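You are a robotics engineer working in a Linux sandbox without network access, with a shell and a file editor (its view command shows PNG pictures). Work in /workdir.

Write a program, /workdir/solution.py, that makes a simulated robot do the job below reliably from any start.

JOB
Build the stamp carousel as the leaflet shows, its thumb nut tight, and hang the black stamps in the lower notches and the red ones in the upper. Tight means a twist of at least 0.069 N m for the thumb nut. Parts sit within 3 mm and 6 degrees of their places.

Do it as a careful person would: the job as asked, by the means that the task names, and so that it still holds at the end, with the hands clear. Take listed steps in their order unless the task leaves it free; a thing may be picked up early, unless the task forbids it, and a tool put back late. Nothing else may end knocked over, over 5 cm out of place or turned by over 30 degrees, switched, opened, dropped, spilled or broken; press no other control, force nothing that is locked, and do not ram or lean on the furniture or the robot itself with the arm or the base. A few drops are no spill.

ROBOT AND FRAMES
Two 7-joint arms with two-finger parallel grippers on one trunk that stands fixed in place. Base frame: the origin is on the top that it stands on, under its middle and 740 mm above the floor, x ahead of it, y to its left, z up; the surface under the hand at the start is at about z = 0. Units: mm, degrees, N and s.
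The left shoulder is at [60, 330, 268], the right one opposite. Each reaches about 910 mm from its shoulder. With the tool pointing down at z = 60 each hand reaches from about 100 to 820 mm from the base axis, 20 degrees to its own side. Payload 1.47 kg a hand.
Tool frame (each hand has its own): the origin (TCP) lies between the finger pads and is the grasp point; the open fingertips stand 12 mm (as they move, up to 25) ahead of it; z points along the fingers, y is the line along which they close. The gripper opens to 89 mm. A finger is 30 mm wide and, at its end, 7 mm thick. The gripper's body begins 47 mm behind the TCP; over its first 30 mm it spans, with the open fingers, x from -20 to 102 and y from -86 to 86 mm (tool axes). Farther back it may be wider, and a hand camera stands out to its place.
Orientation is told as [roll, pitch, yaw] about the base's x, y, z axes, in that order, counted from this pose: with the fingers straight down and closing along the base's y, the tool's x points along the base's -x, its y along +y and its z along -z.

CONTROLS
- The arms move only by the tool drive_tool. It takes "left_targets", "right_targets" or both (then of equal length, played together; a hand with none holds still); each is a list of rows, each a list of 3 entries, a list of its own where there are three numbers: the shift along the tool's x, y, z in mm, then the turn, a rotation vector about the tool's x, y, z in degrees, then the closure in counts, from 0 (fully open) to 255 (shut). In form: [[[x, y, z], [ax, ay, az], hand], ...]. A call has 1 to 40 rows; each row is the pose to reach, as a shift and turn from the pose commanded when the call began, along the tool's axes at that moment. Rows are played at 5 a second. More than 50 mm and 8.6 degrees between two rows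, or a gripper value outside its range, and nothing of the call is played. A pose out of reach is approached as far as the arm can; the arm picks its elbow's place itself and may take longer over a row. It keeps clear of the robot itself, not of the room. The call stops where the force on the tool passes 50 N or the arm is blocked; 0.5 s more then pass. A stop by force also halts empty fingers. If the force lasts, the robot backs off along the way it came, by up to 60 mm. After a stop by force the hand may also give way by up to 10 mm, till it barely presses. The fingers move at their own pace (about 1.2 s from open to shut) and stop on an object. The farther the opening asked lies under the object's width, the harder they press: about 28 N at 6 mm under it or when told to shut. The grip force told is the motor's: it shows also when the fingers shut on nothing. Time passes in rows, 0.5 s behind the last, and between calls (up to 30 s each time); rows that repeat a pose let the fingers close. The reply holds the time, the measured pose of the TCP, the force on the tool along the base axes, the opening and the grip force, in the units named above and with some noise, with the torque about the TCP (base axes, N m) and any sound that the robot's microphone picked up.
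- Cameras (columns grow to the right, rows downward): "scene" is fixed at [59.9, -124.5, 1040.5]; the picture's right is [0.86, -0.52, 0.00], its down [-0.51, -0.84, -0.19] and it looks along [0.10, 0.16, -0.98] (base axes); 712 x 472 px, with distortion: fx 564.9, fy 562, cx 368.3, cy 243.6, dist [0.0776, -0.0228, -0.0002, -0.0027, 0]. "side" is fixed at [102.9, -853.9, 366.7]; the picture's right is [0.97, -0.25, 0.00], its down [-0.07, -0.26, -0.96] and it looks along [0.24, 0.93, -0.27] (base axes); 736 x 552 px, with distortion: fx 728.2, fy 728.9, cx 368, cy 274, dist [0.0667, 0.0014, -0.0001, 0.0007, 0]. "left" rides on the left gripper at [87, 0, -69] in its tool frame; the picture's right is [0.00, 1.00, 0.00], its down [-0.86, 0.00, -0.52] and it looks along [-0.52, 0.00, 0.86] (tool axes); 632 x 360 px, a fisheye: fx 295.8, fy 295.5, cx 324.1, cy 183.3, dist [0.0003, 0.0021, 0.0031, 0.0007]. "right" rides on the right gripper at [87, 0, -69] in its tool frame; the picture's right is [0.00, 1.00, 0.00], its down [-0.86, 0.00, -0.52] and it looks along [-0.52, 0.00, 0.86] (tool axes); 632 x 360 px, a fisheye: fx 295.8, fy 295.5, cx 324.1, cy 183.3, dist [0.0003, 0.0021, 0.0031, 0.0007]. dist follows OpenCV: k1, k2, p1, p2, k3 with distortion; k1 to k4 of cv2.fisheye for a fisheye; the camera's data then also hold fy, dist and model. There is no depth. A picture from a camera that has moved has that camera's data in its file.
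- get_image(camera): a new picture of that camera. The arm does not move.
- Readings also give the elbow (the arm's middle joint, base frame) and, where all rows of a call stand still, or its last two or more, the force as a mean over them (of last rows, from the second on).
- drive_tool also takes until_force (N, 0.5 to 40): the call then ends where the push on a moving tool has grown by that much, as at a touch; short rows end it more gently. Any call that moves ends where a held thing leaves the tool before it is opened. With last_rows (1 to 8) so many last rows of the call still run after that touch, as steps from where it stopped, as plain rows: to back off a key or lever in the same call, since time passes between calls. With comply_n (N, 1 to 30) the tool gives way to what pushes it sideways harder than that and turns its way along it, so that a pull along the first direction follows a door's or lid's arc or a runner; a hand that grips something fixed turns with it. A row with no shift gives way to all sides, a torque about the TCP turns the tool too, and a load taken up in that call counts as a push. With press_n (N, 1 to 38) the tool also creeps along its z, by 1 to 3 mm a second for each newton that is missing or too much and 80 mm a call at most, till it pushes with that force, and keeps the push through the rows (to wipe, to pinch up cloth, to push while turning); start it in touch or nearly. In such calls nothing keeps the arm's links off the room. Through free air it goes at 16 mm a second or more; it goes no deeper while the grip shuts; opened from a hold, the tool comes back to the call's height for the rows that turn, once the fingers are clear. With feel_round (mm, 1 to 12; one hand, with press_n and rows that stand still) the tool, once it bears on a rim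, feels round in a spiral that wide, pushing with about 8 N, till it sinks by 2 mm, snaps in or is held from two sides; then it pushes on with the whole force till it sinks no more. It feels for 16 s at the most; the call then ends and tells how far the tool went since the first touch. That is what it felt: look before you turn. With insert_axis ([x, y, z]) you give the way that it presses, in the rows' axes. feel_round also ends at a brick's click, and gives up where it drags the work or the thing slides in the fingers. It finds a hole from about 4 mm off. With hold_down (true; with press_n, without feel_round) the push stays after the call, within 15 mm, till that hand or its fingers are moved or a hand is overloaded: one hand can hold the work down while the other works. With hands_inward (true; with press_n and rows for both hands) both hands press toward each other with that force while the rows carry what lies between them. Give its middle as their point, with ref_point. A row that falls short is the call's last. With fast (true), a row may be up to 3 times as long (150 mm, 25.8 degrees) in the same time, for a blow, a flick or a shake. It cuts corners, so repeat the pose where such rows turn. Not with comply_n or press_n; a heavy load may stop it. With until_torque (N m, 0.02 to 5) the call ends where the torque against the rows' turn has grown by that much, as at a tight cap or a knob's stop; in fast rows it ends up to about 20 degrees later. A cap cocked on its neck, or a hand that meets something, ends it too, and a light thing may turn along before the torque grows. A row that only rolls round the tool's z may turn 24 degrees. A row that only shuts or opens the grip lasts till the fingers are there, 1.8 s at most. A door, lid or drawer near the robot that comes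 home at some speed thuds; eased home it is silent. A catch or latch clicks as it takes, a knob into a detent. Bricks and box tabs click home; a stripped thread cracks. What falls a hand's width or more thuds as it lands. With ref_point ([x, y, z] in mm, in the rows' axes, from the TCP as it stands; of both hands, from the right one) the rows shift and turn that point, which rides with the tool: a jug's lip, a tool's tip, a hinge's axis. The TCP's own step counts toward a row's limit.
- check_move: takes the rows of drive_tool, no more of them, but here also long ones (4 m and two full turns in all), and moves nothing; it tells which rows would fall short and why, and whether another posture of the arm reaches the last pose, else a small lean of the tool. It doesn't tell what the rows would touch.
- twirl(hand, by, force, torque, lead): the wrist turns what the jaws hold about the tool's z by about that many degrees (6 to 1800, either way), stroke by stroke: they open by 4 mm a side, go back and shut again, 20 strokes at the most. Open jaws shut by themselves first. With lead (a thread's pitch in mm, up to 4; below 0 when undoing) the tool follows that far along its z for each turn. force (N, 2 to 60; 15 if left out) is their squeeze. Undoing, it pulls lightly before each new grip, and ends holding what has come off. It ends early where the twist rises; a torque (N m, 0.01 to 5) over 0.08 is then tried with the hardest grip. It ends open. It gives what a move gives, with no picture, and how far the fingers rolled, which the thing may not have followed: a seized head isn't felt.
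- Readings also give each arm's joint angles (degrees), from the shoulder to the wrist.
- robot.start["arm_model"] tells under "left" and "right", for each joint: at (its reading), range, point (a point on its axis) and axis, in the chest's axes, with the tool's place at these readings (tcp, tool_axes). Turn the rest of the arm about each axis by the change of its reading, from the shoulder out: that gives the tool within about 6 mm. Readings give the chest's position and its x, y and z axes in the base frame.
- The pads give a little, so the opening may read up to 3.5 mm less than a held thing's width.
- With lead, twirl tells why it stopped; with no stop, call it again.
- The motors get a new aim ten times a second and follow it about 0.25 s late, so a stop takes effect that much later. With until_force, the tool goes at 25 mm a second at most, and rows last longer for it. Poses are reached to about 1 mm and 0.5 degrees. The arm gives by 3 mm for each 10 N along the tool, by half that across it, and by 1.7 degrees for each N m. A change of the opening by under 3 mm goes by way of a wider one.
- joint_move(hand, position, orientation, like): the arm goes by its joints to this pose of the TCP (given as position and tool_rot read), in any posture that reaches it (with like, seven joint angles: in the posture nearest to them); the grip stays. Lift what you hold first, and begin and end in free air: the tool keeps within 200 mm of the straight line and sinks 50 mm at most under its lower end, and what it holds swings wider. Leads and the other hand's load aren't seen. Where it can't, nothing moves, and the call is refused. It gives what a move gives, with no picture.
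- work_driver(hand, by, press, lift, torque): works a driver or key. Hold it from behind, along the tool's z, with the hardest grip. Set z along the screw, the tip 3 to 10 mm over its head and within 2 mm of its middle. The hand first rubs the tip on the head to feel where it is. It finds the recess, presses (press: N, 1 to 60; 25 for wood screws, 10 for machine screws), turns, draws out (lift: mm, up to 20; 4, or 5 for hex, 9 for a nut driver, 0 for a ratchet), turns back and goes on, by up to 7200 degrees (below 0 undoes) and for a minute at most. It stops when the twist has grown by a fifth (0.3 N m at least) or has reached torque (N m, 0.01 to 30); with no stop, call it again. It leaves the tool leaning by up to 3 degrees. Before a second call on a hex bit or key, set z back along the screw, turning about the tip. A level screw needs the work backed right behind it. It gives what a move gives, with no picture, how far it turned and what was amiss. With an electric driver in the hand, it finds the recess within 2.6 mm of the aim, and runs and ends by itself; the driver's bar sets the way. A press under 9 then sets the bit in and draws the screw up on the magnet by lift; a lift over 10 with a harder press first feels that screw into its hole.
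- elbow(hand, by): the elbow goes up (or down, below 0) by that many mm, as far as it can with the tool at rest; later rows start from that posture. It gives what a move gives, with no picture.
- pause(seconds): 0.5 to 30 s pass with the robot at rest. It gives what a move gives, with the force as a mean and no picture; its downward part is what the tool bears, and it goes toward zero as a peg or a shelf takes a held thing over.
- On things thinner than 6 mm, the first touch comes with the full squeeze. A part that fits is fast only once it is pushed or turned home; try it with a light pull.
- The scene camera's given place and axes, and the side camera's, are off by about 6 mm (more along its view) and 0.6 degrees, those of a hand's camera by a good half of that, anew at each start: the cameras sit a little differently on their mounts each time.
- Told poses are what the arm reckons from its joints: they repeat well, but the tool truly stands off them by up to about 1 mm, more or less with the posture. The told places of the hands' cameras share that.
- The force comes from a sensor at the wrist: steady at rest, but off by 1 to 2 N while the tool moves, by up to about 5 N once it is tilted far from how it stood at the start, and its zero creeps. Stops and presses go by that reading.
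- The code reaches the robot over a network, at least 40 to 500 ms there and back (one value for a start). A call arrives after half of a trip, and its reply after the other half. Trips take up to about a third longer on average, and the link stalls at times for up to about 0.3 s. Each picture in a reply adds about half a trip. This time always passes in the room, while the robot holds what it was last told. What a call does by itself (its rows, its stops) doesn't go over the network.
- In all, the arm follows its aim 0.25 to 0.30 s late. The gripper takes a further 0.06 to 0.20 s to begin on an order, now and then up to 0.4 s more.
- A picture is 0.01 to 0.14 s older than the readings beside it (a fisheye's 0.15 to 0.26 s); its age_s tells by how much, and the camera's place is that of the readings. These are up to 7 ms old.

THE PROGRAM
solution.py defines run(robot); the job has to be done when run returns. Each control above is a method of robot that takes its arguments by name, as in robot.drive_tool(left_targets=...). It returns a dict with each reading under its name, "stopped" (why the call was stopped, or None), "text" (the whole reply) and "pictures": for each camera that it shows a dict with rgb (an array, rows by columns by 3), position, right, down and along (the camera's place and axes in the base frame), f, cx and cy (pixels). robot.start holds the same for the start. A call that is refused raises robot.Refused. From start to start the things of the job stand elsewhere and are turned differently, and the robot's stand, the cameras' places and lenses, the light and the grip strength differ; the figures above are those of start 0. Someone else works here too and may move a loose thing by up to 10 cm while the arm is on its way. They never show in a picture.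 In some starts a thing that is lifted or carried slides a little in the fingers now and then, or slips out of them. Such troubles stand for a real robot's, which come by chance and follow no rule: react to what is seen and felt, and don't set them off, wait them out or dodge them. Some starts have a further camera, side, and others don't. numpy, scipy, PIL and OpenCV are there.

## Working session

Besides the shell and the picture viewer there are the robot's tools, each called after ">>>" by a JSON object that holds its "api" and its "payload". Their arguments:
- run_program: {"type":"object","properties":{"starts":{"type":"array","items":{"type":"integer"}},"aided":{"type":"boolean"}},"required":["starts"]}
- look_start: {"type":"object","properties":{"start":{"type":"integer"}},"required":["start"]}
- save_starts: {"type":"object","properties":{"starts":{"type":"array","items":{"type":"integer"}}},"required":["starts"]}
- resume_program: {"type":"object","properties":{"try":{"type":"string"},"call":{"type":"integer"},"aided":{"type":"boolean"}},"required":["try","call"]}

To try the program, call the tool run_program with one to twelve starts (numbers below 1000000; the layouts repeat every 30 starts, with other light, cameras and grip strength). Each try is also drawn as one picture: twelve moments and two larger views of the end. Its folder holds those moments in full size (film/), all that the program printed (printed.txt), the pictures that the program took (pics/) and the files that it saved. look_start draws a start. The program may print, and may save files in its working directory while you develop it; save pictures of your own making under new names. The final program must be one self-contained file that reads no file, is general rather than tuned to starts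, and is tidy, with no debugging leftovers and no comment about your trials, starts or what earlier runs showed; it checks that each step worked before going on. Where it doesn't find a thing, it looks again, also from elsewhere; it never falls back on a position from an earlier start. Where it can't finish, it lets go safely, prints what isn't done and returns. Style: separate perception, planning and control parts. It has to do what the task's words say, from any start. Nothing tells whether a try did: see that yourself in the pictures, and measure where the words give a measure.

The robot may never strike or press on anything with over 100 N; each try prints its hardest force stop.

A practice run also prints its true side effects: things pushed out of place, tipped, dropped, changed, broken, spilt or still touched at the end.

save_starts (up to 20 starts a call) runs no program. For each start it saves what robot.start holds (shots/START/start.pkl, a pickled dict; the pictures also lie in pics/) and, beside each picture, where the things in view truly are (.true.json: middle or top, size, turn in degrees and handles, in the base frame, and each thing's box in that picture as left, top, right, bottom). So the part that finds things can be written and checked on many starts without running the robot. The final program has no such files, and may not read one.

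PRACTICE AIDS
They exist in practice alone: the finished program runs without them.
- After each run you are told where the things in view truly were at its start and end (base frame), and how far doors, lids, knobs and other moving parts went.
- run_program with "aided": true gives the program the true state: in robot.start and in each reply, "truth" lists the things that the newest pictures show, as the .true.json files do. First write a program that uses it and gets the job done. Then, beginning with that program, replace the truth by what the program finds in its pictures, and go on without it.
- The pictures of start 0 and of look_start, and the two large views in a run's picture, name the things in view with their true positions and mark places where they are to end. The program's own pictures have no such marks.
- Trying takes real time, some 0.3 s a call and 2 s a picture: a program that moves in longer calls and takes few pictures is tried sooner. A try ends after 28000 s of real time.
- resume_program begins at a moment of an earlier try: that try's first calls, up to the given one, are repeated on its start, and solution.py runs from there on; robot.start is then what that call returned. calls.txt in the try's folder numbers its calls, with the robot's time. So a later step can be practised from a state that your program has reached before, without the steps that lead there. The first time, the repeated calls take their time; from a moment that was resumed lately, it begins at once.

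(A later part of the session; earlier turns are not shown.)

>>> {"api": "run_program", "payload": {"starts": [42,43,44,45,46,47,48,49,50,51,53,59], "aided": true}}

```text
start 42: the program ran to its end; ended at 1189 s after 769 calls; force stops 0; side effects: none; picture: runs/027_start42/film.png
truly, at the start (base frame, mm): carousel foot middle [300.0, -15.0, 107.0], turned -90.0 degrees; spacer sleeve middle [390.0, 90.0, 41.0], turned -90.0 degrees; large notched disc middle [335.0, 230.0, 17.0], turned -90.0 degrees; black rubber stamp middle [225.0, -140.0, 41.0], turned -90.0 degrees; black rubber stamp middle [225.0, -260.0, 41.0], turned -90.0 degrees; black rubber stamp middle [300.0, -200.0, 41.0], turned -90.0 degrees; black rubber stamp middle [300.0, -320.0, 41.0], turned -90.0 degrees; black rubber stamp middle [375.0, -140.0, 41.0], turned -90.0 degrees; black rubber stamp middle [375.0, -260.0, 41.0], turned -90.0 degrees; spacer sleeve middle [205.0, 290.0, 41.0], turned -90.0 degrees; small notched disc middle [230.0, 115.0, 17.0], turned -90.0 degrees; red rubber stamp middle [225.0, -200.0, 41.0], turned -90.0 degrees; red rubber stamp middle [225.0, -320.0, 41.0], turned -90.0 degrees; red rubber stamp middle [300.0, -140.0, 41.0], turned -90.0 degrees; red rubber stamp middle [300.0, -260.0, 41.0], turned -90.0 degrees; thumb nut middle [205.0, 220.0, 26.0], turned -90.0 degrees
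truly, at the end (base frame, mm): carousel foot middle [300.0, -15.0, 107.0], turned -91.0 degrees; spacer sleeve middle [300.0, -15.0, 58.0], turned -89.0 degrees; large notched disc middle [299.0, -16.0, 100.0], turned -90.0 degrees; black rubber stamp middle [358.0, -51.0, 82.0], turned -120.0 degrees; black rubber stamp middle [240.0, 19.0, 82.0], turned 60.0 degrees; black rubber stamp middle [300.0, 52.0, 82.0], turned -1.0 degrees; black rubber stamp middle [299.0, -84.0, 82.0], turned 180.0 degrees; black rubber stamp middle [358.0, 18.0, 82.0], turned -61.0 degrees; black rubber stamp middle [240.0, -49.0, 82.0], turned 120.0 degrees; spacer sleeve middle [300.0, -15.0, 141.0], turned -60.0 degrees; small notched disc middle [299.0, -15.0, 183.0], turned -89.0 degrees; red rubber stamp middle [298.0, 21.0, 165.0], turned 1.0 degrees; red rubber stamp middle [299.0, -52.0, 165.0], turned -179.0 degrees; red rubber stamp middle [337.0, -16.0, 165.0], turned -89.0 degrees; red rubber stamp middle [261.0, -16.0, 165.0], turned 76.0 degrees; thumb nut middle [300.0, -15.0, 209.0], turned 174.0 degrees
sim 1188.8 real 1228 cpu 37 calls 769; setbacks: 0 [] The carousel is built and all ten stamps hang.

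start 43: the program ran to its end; ended at 1236 s after 831 calls; force stops 0; side effects: none; picture: runs/027_start43/film.png
truly, at the start (base frame, mm): carousel foot middle [280.0, -21.0, 107.0], turned -88.0 degrees; spacer sleeve middle [367.0, 86.0, 41.0], turned -88.0 degrees; large notched disc middle [308.0, 224.0, 17.0], turned -88.0 degrees; black rubber stamp middle [209.0, -149.0, 41.0], turned -88.0 degrees; black rubber stamp middle [212.0, -269.0, 41.0], turned -88.0 degrees; black rubber stamp middle [286.0, -206.0, 41.0], turned -88.0 degrees; black rubber stamp middle [289.0, -326.0, 41.0], turned -88.0 degrees; black rubber stamp middle [359.0, -144.0, 41.0], turned -88.0 degrees; black rubber stamp middle [362.0, -264.0, 41.0], turned -88.0 degrees; spacer sleeve middle [176.0, 281.0, 41.0], turned -88.0 degrees; small notched disc middle [206.0, 106.0, 17.0], turned -88.0 degrees; red rubber stamp middle [211.0, -209.0, 41.0], turned -88.0 degrees; red rubber stamp middle [214.0, -329.0, 41.0], turned -88.0 degrees; red rubber stamp middle [284.0, -146.0, 41.0], turned -88.0 degrees; red rubber stamp middle [287.0, -266.0, 41.0], turned -88.0 degrees; thumb nut middle [178.0, 211.0, 26.0], turned -88.0 degrees
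truly, at the end (base frame, mm): carousel foot middle [280.0, -21.0, 107.0], turned -89.0 degrees; spacer sleeve middle [280.0, -21.0, 58.0], turned -89.0 degrees; large notched disc middle [281.0, -21.0, 100.0], turned -90.0 degrees; black rubber stamp middle [339.0, 14.0, 82.0], turned -58.0 degrees; black rubber stamp middle [222.0, -56.0, 82.0], turned 136.0 degrees; black rubber stamp middle [280.0, 47.0, 82.0], turned 2.0 degrees; black rubber stamp middle [280.0, -89.0, 82.0], turned -179.0 degrees; black rubber stamp middle [339.0, -55.0, 82.0], turned -110.0 degrees; black rubber stamp middle [221.0, 13.0, 82.0], turned 62.0 degrees; spacer sleeve middle [281.0, -21.0, 141.0], turned -44.0 degrees; small notched disc middle [281.0, -21.0, 183.0], turned -90.0 degrees; red rubber stamp middle [279.0, 17.0, 165.0], turned 2.0 degrees; red rubber stamp middle [280.0, -58.0, 165.0], turned -178.0 degrees; red rubber stamp middle [317.0, -20.0, 165.0], turned -88.0 degrees; red rubber stamp middle [243.0, -21.0, 165.0], turned 92.0 degrees; thumb nut middle [280.0, -21.0, 209.0], turned -148.0 degrees
sim 1236.0 real 1321 cpu 53 calls 831; setbacks: 2 [] The carousel is built and all ten stamps hang.

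start 44: the program ran to its end; ended at 1443 s after 718 calls; force stops 0; side effects: none; picture: runs/027_start44/film.png
truly, at the start (base frame, mm): carousel foot middle [301.0, -21.0, 107.0], turned -91.0 degrees; spacer sleeve middle [394.0, 81.0, 41.0], turned -91.0 degrees; large notched disc middle [343.0, 223.0, 17.0], turned -91.0 degrees; black rubber stamp middle [223.0, -144.0, 41.0], turned -91.0 degrees; black rubber stamp middle [220.0, -264.0, 41.0], turned -91.0 degrees; black rubber stamp middle [297.0, -206.0, 41.0], turned -91.0 degrees; black rubber stamp middle [293.0, -326.0, 41.0], turned -91.0 degrees; black rubber stamp middle [373.0, -148.0, 41.0], turned -91.0 degrees; black rubber stamp middle [370.0, -268.0, 41.0], turned -91.0 degrees; spacer sleeve middle [214.0, 286.0, 41.0], turned -91.0 degrees; small notched disc middle [235.0, 111.0, 17.0], turned -91.0 degrees; red rubber stamp middle [222.0, -204.0, 41.0], turned -91.0 degrees; red rubber stamp middle [218.0, -324.0, 41.0], turned -91.0 degrees; red rubber stamp middle [298.0, -146.0, 41.0], turned -91.0 degrees; red rubber stamp middle [295.0, -266.0, 41.0], turned -91.0 degrees; thumb nut middle [212.0, 216.0, 26.0], turned -91.0 degrees
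truly, at the end (base frame, mm): carousel foot middle [301.0, -21.0, 107.0], turned -92.0 degrees; spacer sleeve middle [302.0, -22.0, 58.0], turned -88.0 degrees; large notched disc middle [302.0, -22.0, 100.0], turned -92.0 degrees; black rubber stamp middle [303.0, 46.0, 82.0], turned -2.0 degrees; black rubber stamp middle [360.0, -58.0, 82.0], turned -123.0 degrees; black rubber stamp middle [243.0, 13.0, 82.0], turned 57.0 degrees; black rubber stamp middle [300.0, -91.0, 82.0], turned 177.0 degrees; black rubber stamp middle [362.0, 11.0, 82.0], turned -63.0 degrees; black rubber stamp middle [241.0, -54.0, 82.0], turned 117.0 degrees; spacer sleeve middle [301.0, -22.0, 141.0], turned -78.0 degrees; small notched disc middle [301.0, -22.0, 183.0], turned -92.0 degrees; red rubber stamp middle [302.0, 16.0, 165.0], turned -4.0 degrees; red rubber stamp middle [300.0, -59.0, 165.0], turned 176.0 degrees; red rubber stamp middle [339.0, -23.0, 165.0], turned -93.0 degrees; red rubber stamp middle [264.0, -20.0, 165.0], turned 86.0 degrees; thumb nut middle [301.0, -21.0, 209.0], turned 170.0 degrees
sim 1442.8 real 1367 cpu 38 calls 718; setbacks: 0 [] The carousel is built and all ten stamps hang.

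start 45: the program ran to its end; ended at 1311 s after 761 calls; force stops 0; side effects: none; picture: runs/027_start45/film.png
truly, at the start (base frame, mm): carousel foot middle [290.0, -13.0, 107.0], turned -92.0 degrees; spacer sleeve middle [383.0, 89.0, 41.0], turned -92.0 degrees; large notched disc middle [332.0, 231.0, 17.0], turned -92.0 degrees; black rubber stamp middle [212.0, -136.0, 41.0], turned -92.0 degrees; black rubber stamp middle [208.0, -256.0, 41.0], turned -92.0 degrees; black rubber stamp middle [285.0, -198.0, 41.0], turned -92.0 degrees; black rubber stamp middle [281.0, -318.0, 41.0], turned -92.0 degrees; black rubber stamp middle [361.0, -140.0, 41.0], turned -92.0 degrees; black rubber stamp middle [358.0, -260.0, 41.0], turned -92.0 degrees; spacer sleeve middle [203.0, 294.0, 41.0], turned -92.0 degrees; small notched disc middle [224.0, 119.0, 17.0], turned -92.0 degrees; red rubber stamp middle [210.0, -196.0, 41.0], turned -92.0 degrees; red rubber stamp middle [207.0, -316.0, 41.0], turned -92.0 degrees; red rubber stamp middle [286.0, -138.0, 41.0], turned -92.0 degrees; red rubber stamp middle [283.0, -258.0, 41.0], turned -92.0 degrees; thumb nut middle [201.0, 224.0, 26.0], turned -92.0 degrees
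truly, at the end (base frame, mm): carousel foot middle [289.0, -12.0, 107.0], turned -91.0 degrees; spacer sleeve middle [290.0, -12.0, 58.0], turned -87.0 degrees; large notched disc middle [289.0, -12.0, 100.0], turned -91.0 degrees; black rubber stamp middle [349.0, 20.0, 82.0], turned -62.0 degrees; black rubber stamp middle [348.0, -47.0, 82.0], turned -108.0 degrees; black rubber stamp middle [230.0, 22.0, 82.0], turned 57.0 degrees; black rubber stamp middle [289.0, -80.0, 82.0], turned 178.0 degrees; black rubber stamp middle [290.0, 56.0, 82.0], turned -2.0 degrees; black rubber stamp middle [229.0, -45.0, 82.0], turned 118.0 degrees; spacer sleeve middle [289.0, -12.0, 141.0], turned -61.0 degrees; small notched disc middle [289.0, -12.0, 183.0], turned -90.0 degrees; red rubber stamp middle [288.0, 25.0, 165.0], turned -2.0 degrees; red rubber stamp middle [289.0, -49.0, 165.0], turned 178.0 degrees; red rubber stamp middle [326.0, -12.0, 165.0], turned -93.0 degrees; red rubber stamp middle [251.0, -12.0, 165.0], turned 74.0 degrees; thumb nut middle [289.0, -12.0, 209.0], turned 171.0 degrees
sim 1311.1 real 1313 cpu 47 calls 761; setbacks: 1 ['the black stamp is not where it was.'] The carousel is built and all ten stamps hang.

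start 46: the program ran to its end; ended at 1270 s after 801 calls; force stops 0; side effects: none; picture: runs/027_start46/film.png
truly, at the start (base frame, mm): carousel foot middle [300.0, -15.0, 107.0], turned -90.0 degrees; spacer sleeve middle [390.0, 90.0, 41.0], turned -90.0 degrees; large notched disc middle [335.0, 230.0, 17.0], turned -90.0 degrees; black rubber stamp middle [225.0, -140.0, 41.0], turned -90.0 degrees; black rubber stamp middle [225.0, -260.0, 41.0], turned -90.0 degrees; black rubber stamp middle [300.0, -200.0, 41.0], turned -90.0 degrees; black rubber stamp middle [300.0, -320.0, 41.0], turned -90.0 degrees; black rubber stamp middle [375.0, -140.0, 41.0], turned -90.0 degrees; black rubber stamp middle [375.0, -260.0, 41.0], turned -90.0 degrees; spacer sleeve middle [205.0, 290.0, 41.0], turned -90.0 degrees; small notched disc middle [230.0, 115.0, 17.0], turned -90.0 degrees; red rubber stamp middle [225.0, -200.0, 41.0], turned -90.0 degrees; red rubber stamp middle [225.0, -320.0, 41.0], turned -90.0 degrees; red rubber stamp middle [300.0, -140.0, 41.0], turned -90.0 degrees; red rubber stamp middle [300.0, -260.0, 41.0], turned -90.0 degrees; thumb nut middle [205.0, 220.0, 26.0], turned -90.0 degrees
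truly, at the end (base frame, mm): carousel foot middle [298.0, -14.0, 107.0], turned -107.0 degrees; spacer sleeve middle [299.0, -14.0, 58.0], turned -106.0 degrees; large notched disc middle [298.0, -14.0, 100.0], turned -108.0 degrees; black rubber stamp middle [344.0, -65.0, 82.0], turned -138.0 degrees; black rubber stamp middle [253.0, 37.0, 82.0], turned 42.0 degrees; black rubber stamp middle [320.0, 50.0, 82.0], turned -18.0 degrees; black rubber stamp middle [277.0, -79.0, 82.0], turned 159.0 degrees; black rubber stamp middle [365.0, -1.0, 82.0], turned -79.0 degrees; black rubber stamp middle [231.0, -28.0, 82.0], turned 89.0 degrees; spacer sleeve middle [298.0, -14.0, 141.0], turned -74.0 degrees; small notched disc middle [298.0, -14.0, 183.0], turned -108.0 degrees; red rubber stamp middle [309.0, 23.0, 165.0], turned -17.0 degrees; red rubber stamp middle [287.0, -49.0, 165.0], turned 162.0 degrees; red rubber stamp middle [332.0, -27.0, 165.0], turned -75.0 degrees; red rubber stamp middle [263.0, -2.0, 165.0], turned 75.0 degrees; thumb nut middle [298.0, -14.0, 209.0], turned 149.0 degrees
sim 1269.9 real 1303 cpu 30 calls 801; setbacks: 0 [] The carousel is built and all ten stamps hang.

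start 47: the program ran to its end; ended at 1962 s after 1195 calls; force stops 0; side effects: none; picture: runs/027_start47/film.png
truly, at the start (base frame, mm): carousel foot middle [297.0, -15.0, 107.0], turned -92.0 degrees; spacer sleeve middle [391.0, 87.0, 41.0], turned -92.0 degrees; large notched disc middle [342.0, 229.0, 17.0], turned -92.0 degrees; black rubber stamp middle [217.0, -137.0, 41.0], turned -92.0 degrees; black rubber stamp middle [212.0, -256.0, 41.0], turned -92.0 degrees; black rubber stamp middle [290.0, -200.0, 41.0], turned -92.0 degrees; black rubber stamp middle [285.0, -319.0, 41.0], turned -92.0 degrees; black rubber stamp middle [367.0, -143.0, 41.0], turned -92.0 degrees; black rubber stamp middle [362.0, -263.0, 41.0], turned -92.0 degrees; spacer sleeve middle [215.0, 294.0, 41.0], turned -92.0 degrees; small notched disc middle [233.0, 118.0, 17.0], turned -92.0 degrees; red rubber stamp middle [215.0, -196.0, 41.0], turned -92.0 degrees; red rubber stamp middle [210.0, -316.0, 41.0], turned -92.0 degrees; red rubber stamp middle [292.0, -140.0, 41.0], turned -92.0 degrees; red rubber stamp middle [287.0, -259.0, 41.0], turned -92.0 degrees; thumb nut middle [212.0, 224.0, 26.0], turned -92.0 degrees
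truly, at the end (base frame, mm): carousel foot middle [296.0, -15.0, 107.0], turned -113.0 degrees; spacer sleeve middle [296.0, -15.0, 58.0], turned -109.0 degrees; large notched disc middle [296.0, -15.0, 100.0], turned -114.0 degrees; black rubber stamp middle [364.0, -8.0, 82.0], turned -86.0 degrees; black rubber stamp middle [229.0, -22.0, 82.0], turned -109.0 degrees; black rubber stamp middle [258.0, 41.0, 82.0], turned 26.0 degrees; black rubber stamp middle [337.0, -70.0, 82.0], turned -147.0 degrees; black rubber stamp middle [325.0, 47.0, 82.0], turned -26.0 degrees; black rubber stamp middle [269.0, -77.0, 82.0], turned 152.0 degrees; spacer sleeve middle [296.0, -15.0, 141.0], turned -83.0 degrees; small notched disc middle [297.0, -15.0, 183.0], turned -115.0 degrees; red rubber stamp middle [312.0, 19.0, 165.0], turned -25.0 degrees; red rubber stamp middle [282.0, -49.0, 165.0], turned 153.0 degrees; red rubber stamp middle [329.0, -31.0, 165.0], turned -83.0 degrees; red rubber stamp middle [264.0, 1.0, 165.0], turned 63.0 degrees; thumb nut middle [296.0, -15.0, 209.0], turned 150.0 degrees
sim 1962.0 real 1860 cpu 98 calls 1195; setbacks: 2 ['the thumb nut does not show on the p', 'the carousel is not where it was.'] The carousel is built and all ten stamps hang.

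start 48: the program ran to its end; ended at 1350 s after 792 calls; force stops 0; side effects: none; picture: runs/027_start48/film.png
truly, at the start (base frame, mm): carousel foot middle [285.0, -19.0, 107.0], turned -89.0 degrees; spacer sleeve middle [372.0, 88.0, 41.0], turned -89.0 degrees; large notched disc middle [313.0, 226.0, 17.0], turned -89.0 degrees; black rubber stamp middle [213.0, -146.0, 41.0], turned -89.0 degrees; black rubber stamp middle [216.0, -266.0, 41.0], turned -89.0 degrees; black rubber stamp middle [290.0, -204.0, 41.0], turned -89.0 degrees; black rubber stamp middle [293.0, -324.0, 41.0], turned -89.0 degrees; black rubber stamp middle [363.0, -142.0, 41.0], turned -89.0 degrees; black rubber stamp middle [366.0, -262.0, 41.0], turned -89.0 degrees; spacer sleeve middle [182.0, 283.0, 41.0], turned -89.0 degrees; small notched disc middle [211.0, 109.0, 17.0], turned -89.0 degrees; red rubber stamp middle [215.0, -206.0, 41.0], turned -89.0 degrees; red rubber stamp middle [218.0, -326.0, 41.0], turned -89.0 degrees; red rubber stamp middle [288.0, -144.0, 41.0], turned -89.0 degrees; red rubber stamp middle [291.0, -264.0, 41.0], turned -89.0 degrees; thumb nut middle [184.0, 213.0, 26.0], turned -89.0 degrees
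truly, at the end (base frame, mm): carousel foot middle [285.0, -19.0, 107.0], turned -88.0 degrees; spacer sleeve middle [286.0, -19.0, 58.0], turned -87.0 degrees; large notched disc middle [286.0, -20.0, 100.0], turned -88.0 degrees; black rubber stamp middle [344.0, 16.0, 82.0], turned -56.0 degrees; black rubber stamp middle [228.0, -56.0, 82.0], turned 125.0 degrees; black rubber stamp middle [283.0, 48.0, 82.0], turned 4.0 degrees; black rubber stamp middle [288.0, -88.0, 82.0], turned -177.0 degrees; black rubber stamp middle [347.0, -52.0, 82.0], turned -116.0 degrees; black rubber stamp middle [225.0, 13.0, 82.0], turned 65.0 degrees; spacer sleeve middle [285.0, -20.0, 141.0], turned -56.0 degrees; small notched disc middle [284.0, -19.0, 183.0], turned -93.0 degrees; red rubber stamp middle [288.0, 18.0, 165.0], turned -2.0 degrees; red rubber stamp middle [283.0, -56.0, 165.0], turned 178.0 degrees; red rubber stamp middle [324.0, -22.0, 165.0], turned -92.0 degrees; red rubber stamp middle [248.0, -17.0, 165.0], turned 88.0 degrees; thumb nut middle [285.0, -19.0, 209.0], turned 178.0 degrees
sim 1350.3 real 1419 cpu 38 calls 792; setbacks: 0 [] The carousel is built and all ten stamps hang.

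start 49: the program ran to its end; ended at 1291 s after 716 calls; force stops 0; side effects: none; picture: runs/027_start49/film.png
truly, at the start (base frame, mm): carousel foot middle [300.0, -15.0, 107.0], turned -90.0 degrees; spacer sleeve middle [390.0, 90.0, 41.0], turned -90.0 degrees; large notched disc middle [335.0, 230.0, 17.0], turned -90.0 degrees; black rubber stamp middle [225.0, -140.0, 41.0], turned -90.0 degrees; black rubber stamp middle [225.0, -260.0, 41.0], turned -90.0 degrees; black rubber stamp middle [300.0, -200.0, 41.0], turned -90.0 degrees; black rubber stamp middle [300.0, -320.0, 41.0], turned -90.0 degrees; black rubber stamp middle [375.0, -140.0, 41.0], turned -90.0 degrees; black rubber stamp middle [375.0, -260.0, 41.0], turned -90.0 degrees; spacer sleeve middle [205.0, 290.0, 41.0], turned -90.0 degrees; small notched disc middle [230.0, 115.0, 17.0], turned -90.0 degrees; red rubber stamp middle [225.0, -200.0, 41.0], turned -90.0 degrees; red rubber stamp middle [225.0, -320.0, 41.0], turned -90.0 degrees; red rubber stamp middle [300.0, -140.0, 41.0], turned -90.0 degrees; red rubber stamp middle [300.0, -260.0, 41.0], turned -90.0 degrees; thumb nut middle [205.0, 220.0, 26.0], turned -90.0 degrees
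truly, at the end (base frame, mm): carousel foot middle [300.0, -15.0, 107.0], turned -90.0 degrees; spacer sleeve middle [300.0, -14.0, 58.0], turned -89.0 degrees; large notched disc middle [300.0, -14.0, 100.0], turned -92.0 degrees; black rubber stamp middle [360.0, 17.0, 82.0], turned -62.0 degrees; black rubber stamp middle [240.0, -47.0, 82.0], turned 119.0 degrees; black rubber stamp middle [242.0, 21.0, 82.0], turned 58.0 degrees; black rubber stamp middle [298.0, -82.0, 82.0], turned 179.0 degrees; black rubber stamp middle [302.0, 54.0, 82.0], turned -2.0 degrees; black rubber stamp middle [358.0, -50.0, 82.0], turned -121.0 degrees; spacer sleeve middle [300.0, -14.0, 141.0], turned -76.0 degrees; small notched disc middle [300.0, -14.0, 183.0], turned -91.0 degrees; red rubber stamp middle [300.0, 23.0, 165.0], turned -1.0 degrees; red rubber stamp middle [300.0, -52.0, 165.0], turned 180.0 degrees; red rubber stamp middle [337.0, -15.0, 165.0], turned -91.0 degrees; red rubber stamp middle [263.0, -13.0, 165.0], turned 89.0 degrees; thumb nut middle [300.0, -15.0, 209.0], turned 173.0 degrees
sim 1290.6 real 1348 cpu 36 calls 716; setbacks: 0 [] The carousel is built and all ten stamps hang.

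start 50: the program ran to its end; ended at 1403 s after 766 calls; force stops 0; side effects: none; picture: runs/027_start50/film.png
truly, at the start (base frame, mm): carousel foot middle [295.0, -21.0, 107.0], turned -88.0 degrees; spacer sleeve middle [381.0, 87.0, 41.0], turned -88.0 degrees; large notched disc middle [321.0, 225.0, 17.0], turned -88.0 degrees; black rubber stamp middle [225.0, -149.0, 41.0], turned -88.0 degrees; black rubber stamp middle [229.0, -269.0, 41.0], turned -88.0 degrees; black rubber stamp middle [302.0, -206.0, 41.0], turned -88.0 degrees; black rubber stamp middle [307.0, -326.0, 41.0], turned -88.0 degrees; black rubber stamp middle [375.0, -143.0, 41.0], turned -88.0 degrees; black rubber stamp middle [379.0, -263.0, 41.0], turned -88.0 degrees; spacer sleeve middle [189.0, 280.0, 41.0], turned -88.0 degrees; small notched disc middle [220.0, 106.0, 17.0], turned -88.0 degrees; red rubber stamp middle [227.0, -209.0, 41.0], turned -88.0 degrees; red rubber stamp middle [232.0, -329.0, 41.0], turned -88.0 degrees; red rubber stamp middle [300.0, -146.0, 41.0], turned -88.0 degrees; red rubber stamp middle [304.0, -266.0, 41.0], turned -88.0 degrees; thumb nut middle [191.0, 210.0, 26.0], turned -88.0 degrees
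truly, at the end (base frame, mm): carousel foot middle [295.0, -21.0, 107.0], turned -88.0 degrees; spacer sleeve middle [295.0, -21.0, 58.0], turned -88.0 degrees; large notched disc middle [295.0, -22.0, 100.0], turned -87.0 degrees; black rubber stamp middle [353.0, 14.0, 82.0], turned -56.0 degrees; black rubber stamp middle [238.0, -59.0, 82.0], turned 102.0 degrees; black rubber stamp middle [292.0, 46.0, 82.0], turned 4.0 degrees; black rubber stamp middle [298.0, -90.0, 82.0], turned -175.0 degrees; black rubber stamp middle [355.0, -53.0, 82.0], turned -115.0 degrees; black rubber stamp middle [235.0, 10.0, 82.0], turned 65.0 degrees; spacer sleeve middle [296.0, -21.0, 141.0], turned -57.0 degrees; small notched disc middle [296.0, -21.0, 183.0], turned -88.0 degrees; red rubber stamp middle [295.0, 16.0, 165.0], turned 10.0 degrees; red rubber stamp middle [296.0, -58.0, 165.0], turned -175.0 degrees; red rubber stamp middle [333.0, -20.0, 165.0], turned -86.0 degrees; red rubber stamp middle [259.0, -24.0, 165.0], turned 79.0 degrees; thumb nut middle [295.0, -21.0, 209.0], turned -179.0 degrees
sim 1402.7 real 1374 cpu 45 calls 766; setbacks: 1 ['the black stamp is not where it was.'] The carousel is built and all ten stamps hang.

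start 51: the program ran to its end; ended at 1232 s after 726 calls; force stops 0; side effects: none; picture: runs/027_start51/film.png
truly, at the start (base frame, mm): carousel foot middle [320.0, -17.0, 107.0], turned -90.0 degrees; spacer sleeve middle [409.0, 88.0, 41.0], turned -90.0 degrees; large notched disc middle [353.0, 228.0, 17.0], turned -90.0 degrees; black rubber stamp middle [246.0, -143.0, 41.0], turned -90.0 degrees; black rubber stamp middle [247.0, -263.0, 41.0], turned -90.0 degrees; black rubber stamp middle [321.0, -202.0, 41.0], turned -90.0 degrees; black rubber stamp middle [322.0, -322.0, 41.0], turned -90.0 degrees; black rubber stamp middle [396.0, -142.0, 41.0], turned -90.0 degrees; black rubber stamp middle [397.0, -262.0, 41.0], turned -90.0 degrees; spacer sleeve middle [223.0, 287.0, 41.0], turned -90.0 degrees; small notched disc middle [249.0, 112.0, 17.0], turned -90.0 degrees; red rubber stamp middle [246.0, -203.0, 41.0], turned -90.0 degrees; red rubber stamp middle [247.0, -323.0, 41.0], turned -90.0 degrees; red rubber stamp middle [321.0, -142.0, 41.0], turned -90.0 degrees; red rubber stamp middle [322.0, -262.0, 41.0], turned -90.0 degrees; thumb nut middle [223.0, 217.0, 26.0], turned -90.0 degrees
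truly, at the end (base frame, mm): carousel foot middle [320.0, -17.0, 107.0], turned -90.0 degrees; spacer sleeve middle [320.0, -17.0, 58.0], turned -88.0 degrees; large notched disc middle [320.0, -18.0, 100.0], turned -89.0 degrees; black rubber stamp middle [379.0, -51.0, 82.0], turned -118.0 degrees; black rubber stamp middle [262.0, -53.0, 82.0], turned 121.0 degrees; black rubber stamp middle [319.0, 50.0, 82.0], turned 1.0 degrees; black rubber stamp middle [322.0, -85.0, 82.0], turned -179.0 degrees; black rubber stamp middle [378.0, 17.0, 82.0], turned -58.0 degrees; black rubber stamp middle [260.0, 15.0, 82.0], turned 61.0 degrees; spacer sleeve middle [320.0, -18.0, 141.0], turned -75.0 degrees; small notched disc middle [320.0, -18.0, 183.0], turned -86.0 degrees; red rubber stamp middle [318.0, 19.0, 165.0], turned 4.0 degrees; red rubber stamp middle [323.0, -55.0, 165.0], turned -176.0 degrees; red rubber stamp middle [357.0, -15.0, 165.0], turned -88.0 degrees; red rubber stamp middle [284.0, -20.0, 165.0], turned 80.0 degrees; thumb nut middle [320.0, -17.0, 209.0], turned 176.0 degrees
sim 1231.4 real 1292 cpu 35 calls 726; setbacks: 0 [] The carousel is built and all ten stamps hang.

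start 53: the program ran to its end; ended at 1375 s after 832 calls; force stops 0; side effects: none; picture: runs/027_start53/film.png
truly, at the start (base frame, mm): carousel foot middle [290.0, -15.0, 107.0], turned -88.0 degrees; spacer sleeve middle [377.0, 92.0, 41.0], turned -88.0 degrees; large notched disc middle [318.0, 231.0, 17.0], turned -88.0 degrees; black rubber stamp middle [218.0, -142.0, 41.0], turned -88.0 degrees; black rubber stamp middle [221.0, -262.0, 41.0], turned -88.0 degrees; black rubber stamp middle [295.0, -200.0, 41.0], turned -88.0 degrees; black rubber stamp middle [298.0, -320.0, 41.0], turned -88.0 degrees; black rubber stamp middle [368.0, -138.0, 41.0], turned -88.0 degrees; black rubber stamp middle [371.0, -258.0, 41.0], turned -88.0 degrees; spacer sleeve middle [186.0, 287.0, 41.0], turned -88.0 degrees; small notched disc middle [216.0, 113.0, 17.0], turned -88.0 degrees; red rubber stamp middle [220.0, -202.0, 41.0], turned -88.0 degrees; red rubber stamp middle [223.0, -322.0, 41.0], turned -88.0 degrees; red rubber stamp middle [293.0, -140.0, 41.0], turned -88.0 degrees; red rubber stamp middle [296.0, -260.0, 41.0], turned -88.0 degrees; thumb nut middle [188.0, 217.0, 26.0], turned -88.0 degrees
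truly, at the end (base frame, mm): carousel foot middle [290.0, -15.0, 107.0], turned -88.0 degrees; spacer sleeve middle [290.0, -15.0, 58.0], turned -89.0 degrees; large notched disc middle [290.0, -15.0, 100.0], turned -89.0 degrees; black rubber stamp middle [349.0, 21.0, 82.0], turned -57.0 degrees; black rubber stamp middle [232.0, -50.0, 82.0], turned 125.0 degrees; black rubber stamp middle [289.0, 53.0, 82.0], turned 3.0 degrees; black rubber stamp middle [292.0, -83.0, 82.0], turned -177.0 degrees; black rubber stamp middle [349.0, -48.0, 82.0], turned -117.0 degrees; black rubber stamp middle [230.0, 16.0, 82.0], turned 63.0 degrees; spacer sleeve middle [290.0, -16.0, 141.0], turned -57.0 degrees; small notched disc middle [290.0, -16.0, 183.0], turned -89.0 degrees; red rubber stamp middle [289.0, 22.0, 165.0], turned 3.0 degrees; red rubber stamp middle [292.0, -52.0, 165.0], turned -177.0 degrees; red rubber stamp middle [329.0, -14.0, 165.0], turned -88.0 degrees; red rubber stamp middle [253.0, -16.0, 165.0], turned 78.0 degrees; thumb nut middle [290.0, -15.0, 209.0], turned 177.0 degrees
sim 1374.8 real 1367 cpu 39 calls 832; setbacks: 0 [] The carousel is built and all ten stamps hang.

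start 59: the program ran to its end; ended at 1541 s after 827 calls; force stops 0; side effects: none; picture: runs/027_start59/film.png
truly, at the start (base frame, mm): carousel foot middle [282.0, -21.0, 107.0], turned -91.0 degrees; spacer sleeve middle [374.0, 82.0, 41.0], turned -91.0 degrees; large notched disc middle [323.0, 223.0, 17.0], turned -91.0 degrees; black rubber stamp middle [204.0, -144.0, 41.0], turned -91.0 degrees; black rubber stamp middle [201.0, -264.0, 41.0], turned -91.0 degrees; black rubber stamp middle [277.0, -206.0, 41.0], turned -91.0 degrees; black rubber stamp middle [274.0, -326.0, 41.0], turned -91.0 degrees; black rubber stamp middle [354.0, -147.0, 41.0], turned -91.0 degrees; black rubber stamp middle [351.0, -267.0, 41.0], turned -91.0 degrees; spacer sleeve middle [194.0, 287.0, 41.0], turned -91.0 degrees; small notched disc middle [215.0, 111.0, 17.0], turned -91.0 degrees; red rubber stamp middle [202.0, -204.0, 41.0], turned -91.0 degrees; red rubber stamp middle [199.0, -324.0, 41.0], turned -91.0 degrees; red rubber stamp middle [279.0, -146.0, 41.0], turned -91.0 degrees; red rubber stamp middle [276.0, -266.0, 41.0], turned -91.0 degrees; thumb nut middle [192.0, 217.0, 26.0], turned -91.0 degrees
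truly, at the end (base frame, mm): carousel foot middle [282.0, -22.0, 107.0], turned -94.0 degrees; spacer sleeve middle [282.0, -21.0, 58.0], turned -91.0 degrees; large notched disc middle [283.0, -22.0, 100.0], turned -95.0 degrees; black rubber stamp middle [288.0, 45.0, 82.0], turned -6.0 degrees; black rubber stamp middle [221.0, -50.0, 82.0], turned 130.0 degrees; black rubber stamp middle [227.0, 16.0, 82.0], turned 54.0 degrees; black rubber stamp middle [277.0, -90.0, 82.0], turned 174.0 degrees; black rubber stamp middle [344.0, 7.0, 82.0], turned -66.0 degrees; black rubber stamp middle [338.0, -61.0, 82.0], turned -126.0 degrees; spacer sleeve middle [282.0, -22.0, 141.0], turned -38.0 degrees; small notched disc middle [283.0, -22.0, 183.0], turned -95.0 degrees; red rubber stamp middle [286.0, 15.0, 165.0], turned -15.0 degrees; red rubber stamp middle [279.0, -59.0, 165.0], turned 174.0 degrees; red rubber stamp middle [319.0, -25.0, 165.0], turned -99.0 degrees; red rubber stamp middle [245.0, -19.0, 165.0], turned 84.0 degrees; thumb nut middle [282.0, -22.0, 209.0], turned 172.0 degrees
sim 1540.4 real 1413 cpu 40 calls 827; setbacks: 0 [] The carousel is built and all ten stamps hang.
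```

```bash
cd /workdir; for s in 43 46 47; do echo "== $s"; grep -n -E "Setback|twirl|sight_nut|Neither|measure_carousel .*e=" runs/027_start$s/log.txt | sed 's/ q [-0-9,]*//' | cut -c1-330; done
```

```text
== 43
54:  # measure_carousel foot e=0.1,0.3,0.2
71:Setback: the sleeve slipped out of the fingers.
93:  # measure_carousel foot e=-0.2,0.3,0.2
127:  # measure_carousel foot e=-0.1,1.5,0.2
182:  # measure_carousel foot e=0.5,0.8,0.2 | large e=-0.5,0.8,0.0 y0.1
219:  # measure_carousel foot e=0.4,0.7,0.2 | large e=-0.6,0.7,0.0 y0.0
270:  # measure_carousel foot e=0.7,-0.6,0.2 | large e=-0.3,-0.6,0.0 y0.0 | small e=-0.3,-0.6,0.0 y-0.4
295:Setback: the thumb nut slipped out of the fingers.
330:  # measure_carousel foot e=0.6,-0.5,0.2 | large e=-0.4,-0.5,0.0 y0.0 | small e=-0.4,-0.5,0.0 y-0.6
378:  # measure_carousel foot e=0.6,-0.7,0.2 | large e=-0.4,-0.7,0.0 y0.1 | small e=-0.4,-0.7,0.0 y-0.5
380:  # sight_nut thumb e=0.6,-0.7,-1.4
389:  # sight_nut thumb e=0.6,-0.7,-0.7
391:402 618.2 r twirl by=1440 281.0,-22.0,243.9,-290.1,0.3 F 0.0,0.3,0.0 Tz 0.01 g 46.7  fingers rolled: 1080.0 strokes: 7
396:  # sight_nut thumb e=0.6,-0.7,-0.6
398:408 693.7 r twirl by=1440 280.2,-22.3,240.7,-320.5,-0.1 F -0.2,0.1,0.0 Tz 0.02 g 46.7  fingers rolled: 1110.0 strokes: 7
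403:  # sight_nut thumb e=0.6,-0.7,-0.3
405:414 720.2 r twirl by=1440 280.5,-21.9,237.6,-208.5,-0.2 F 0.2,0.3,0.1 Tz 0.02 g 47.3 STOP fingers rolled: 136.0 strokes: 3 stopped: the twist at the wrist rose to the torque asked for
408:  # sight_nut thumb e=0.6,-0.7,-0.1
427:  # measure_carousel foot e=0.5,-0.5,0.2 | large e=-0.5,-0.5,0.0 y-0.1 | small e=-0.5,-0.5,-0.0 y0.2
429:  # sight_nut thumb e=0.5,-0.5,-0.7
674:  # measure_carousel foot e=0.4,-0.4,0.2 | large e=-0.6,-0.4,-0.0 y-0.2 | small e=-0.6,-0.4,-0.0 y0.1
870:  # measure_carousel foot e=0.6,-0.3,0.2 | large e=-0.4,-0.3,-0.0 y-0.1 | small e=-0.4,-0.3,-0.0 y0.2
== 46
54:  # measure_carousel foot e=-1.0,-0.4,0.2
96:  # measure_carousel foot e=-1.2,-0.6,0.2
143:  # measure_carousel foot e=-1.1,0.2,0.2 | large e=-1.1,0.2,0.0 y-0.4
180:  # measure_carousel foot e=-1.5,0.0,0.2 | large e=-0.5,0.0,0.0 y-0.4
231:  # measure_carousel foot e=-0.3,0.2,0.2 | large e=0.7,0.2,0.0 y-0.1 | small e=0.7,0.2,0.0 y-0.1
279:  # measure_carousel foot e=-0.3,0.0,0.2 | large e=0.7,0.0,-0.0 y-0.2 | small e=0.7,0.0,-0.0 y-0.1
281:  # sight_nut thumb e=-0.3,0.0,-1.0
290:  # sight_nut thumb e=-0.3,0.0,-0.8
292:309 523.9 r twirl by=1440 299.5,-14.9,243.5,-290.4,-0.1 F 0.8,0.0,-0.6 Tz 0.0 g 46.8  head pan, tilt: [-1.2, 61.4] fingers rolled: 1080.0 strokes: 7
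297:  # sight_nut thumb e=-0.3,0.0,-0.6
299:315 599.4 r twirl by=1440 299.8,-14.4,238.7,-320.4,0.3 F 0.6,-0.2,-0.8 Tz 0.0 g 46.8  head pan, tilt: [-1.2, 61.4] fingers rolled: 1110.0 strokes: 7
304:  # sight_nut thumb e=-0.3,0.0,-0.2
306:321 625.8 r twirl by=1440 300.0,-15.3,238.2,-209.6,0.3 F 0.6,-0.2,-1.0 Tz 0.0 g 47.2 STOP head pan, tilt: [-1.2, 61.4] fingers rolled: 137.0 strokes: 3 stopped: the twist at the wrist rose to the torque asked for
309:  # sight_nut thumb e=-0.3,0.0,0.4
326:  # sight_nut thumb e=1.7,0.0,0.5
328:342 665.2 r twirl by=1440 298.7,-14.8,238.2,-110.1,-0.0 F 0.5,0.0,-0.7 Tz 0.01 g 46.8 STOP head pan, tilt: [-1.2, 61.4] fingers rolled: 0.0 strokes: 2 stopped: the twist at the wrist rose to the torque asked for
331:  # sight_nut thumb e=1.7,0.0,0.5
347:  # measure_carousel foot e=0.3,0.1,0.2 | large e=0.3,0.1,-0.0 y-0.2 | small e=0.3,0.1,-0.0 y-0.4
349:  # sight_nut thumb e=0.3,0.1,-0.1
745:  # measure_carousel foot e=0.1,-0.5,0.2 | large e=0.1,-0.5,-0.0 y-0.0 | small e=0.1,-0.5,-0.0 y-0.2
795:  # measure_carousel foot e=0.0,-0.4,0.2 | large e=0.0,-0.4,-0.0 y-0.2 | small e=0.0,-0.4,-0.0 y-0.4
845:  # measure_carousel foot e=0.1,-0.3,0.2 | large e=0.1,-0.3,-0.0 y-0.1 | small e=0.1,-0.3,-0.0 y-0.3
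== 47
54:  # measure_carousel foot e=0.4,1.1,0.2
88:  # measure_carousel foot e=0.5,1.2,0.2
135:  # measure_carousel foot e=1.0,1.6,0.2 | large e=-0.0,0.6,0.0 y0.2
172:  # measure_carousel foot e=1.2,1.0,0.2 | large e=0.2,1.0,0.0 y0.2
223:  # measure_carousel foot e=0.3,-0.8,0.2 | large e=0.3,-0.8,0.0 y0.9 | small e=0.3,-0.8,0.0 y0.2
272:  # measure_carousel foot e=0.4,-1.0,0.2 | large e=0.4,-1.0,-0.0 y0.8 | small e=0.4,-1.0,-0.0 y0.7
274:  # sight_nut thumb e=0.4,-1.0,-0.7
283:  # sight_nut thumb e=0.4,-1.0,-0.7
285:302 535.1 r twirl by=1440 296.7,-14.0,242.5,-290.0,0.2 F 0.0,-0.3,0.7 Tz 0.02 g 46.0  fingers rolled: 1080.0 strokes: 7
290:  # sight_nut thumb e=1.4,-1.0,-0.6
292:308 606.0 r twirl by=1440 295.9,-16.0,239.5,-341.3,0.1 F -0.3,0.0,1.0 Tz 0.0 g 46.0  fingers rolled: 531.0 strokes: 9
297:  # sight_nut thumb e=1.4,-1.0,-0.4
299:314 669.8 r twirl by=1440 295.5,-14.5,235.2,-249.6,0.4 F -0.3,-0.1,0.5 Tz 0.01 g 46.3 STOP fingers rolled: 699.0 strokes: 6 stopped: the twist at the wrist rose to the torque asked for
302:  # sight_nut thumb e=2.4,-2.0,1.7
319:Setback: the thumb nut does not show on the post.
344:  # measure_carousel foot e=0.1,-1.0,0.2 | large e=0.1,-1.0,-0.0 y0.5 | small e=0.1,-1.0,-0.0 y-0.2
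346:  # sight_nut thumb e=0.1,-1.0,0.3
355:  # sight_nut thumb e=0.1,-1.0,-0.1
357:373 765.4 r twirl by=1440 294.3,-12.7,237.1,-109.9,0.3 F -0.5,0.3,0.8 Tz 0.01 g 47.3 STOP fingers rolled: 0.0 strokes: 2 stopped: the twist at the wrist rose to the torque asked for
360:  # sight_nut thumb e=0.1,-1.0,0.1
376:  # measure_carousel foot e=1.2,-0.9,0.2 | large e=0.2,-0.9,-0.0 y0.4 | small e=0.2,-0.9,-0.0 y-0.3
378:  # sight_nut thumb e=1.2,-0.9,0.6
531:Setback: the carousel is not where it was.
617:  # measure_carousel foot e=2.2,0.4,0.2 | large e=1.2,-0.6,-0.0 y0.4 | small e=1.2,-0.6,-0.0 y-0.3
893:  # measure_carousel foot e=2.3,-0.1,0.2 | large e=1.3,-0.1,-0.0 y0.8 | small e=1.3,-0.1,-0.0 y0.2
944:  # measure_carousel foot e=2.2,0.2,0.2 | large e=1.2,0.2,-0.0 y1.9 | small e=1.2,0.2,-0.0 y1.2
995:  # measure_carousel foot e=2.5,0.2,0.2 | large e=1.5,0.2,-0.0 y1.7 | small e=1.5,0.2,-0.0 y1.0
1049:  # measure_carousel foot e=2.4,-0.2,0.2 | large e=1.4,-0.2,-0.0 y1.1 | small e=1.4,-0.2,-0.0 y1.4
1105:  # measure_carousel foot e=0.7,-0.7,0.2 | large e=0.7,-0.7,-0.0 y1.1 | small e=0.7,-0.7,-0.0 y0.4
1156:  # measure_carousel foot e=1.7,-0.0,0.2 | large e=1.7,-0.0,-0.0 y0.2 | small e=1.7,-0.0,-0.0 y0.5
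1206:  # measure_carousel foot e=1.1,-0.6,0.2 | large e=1.1,-0.6,-0.0 y0.4 | small e=1.1,-0.6,-0.0 y0.7
1256:  # measure_carousel foot e=1.0,-0.6,0.2 | large e=1.0,-0.6,-0.0 y0.4 | small e=-0.0,-0.6,-0.0 y0.8
```

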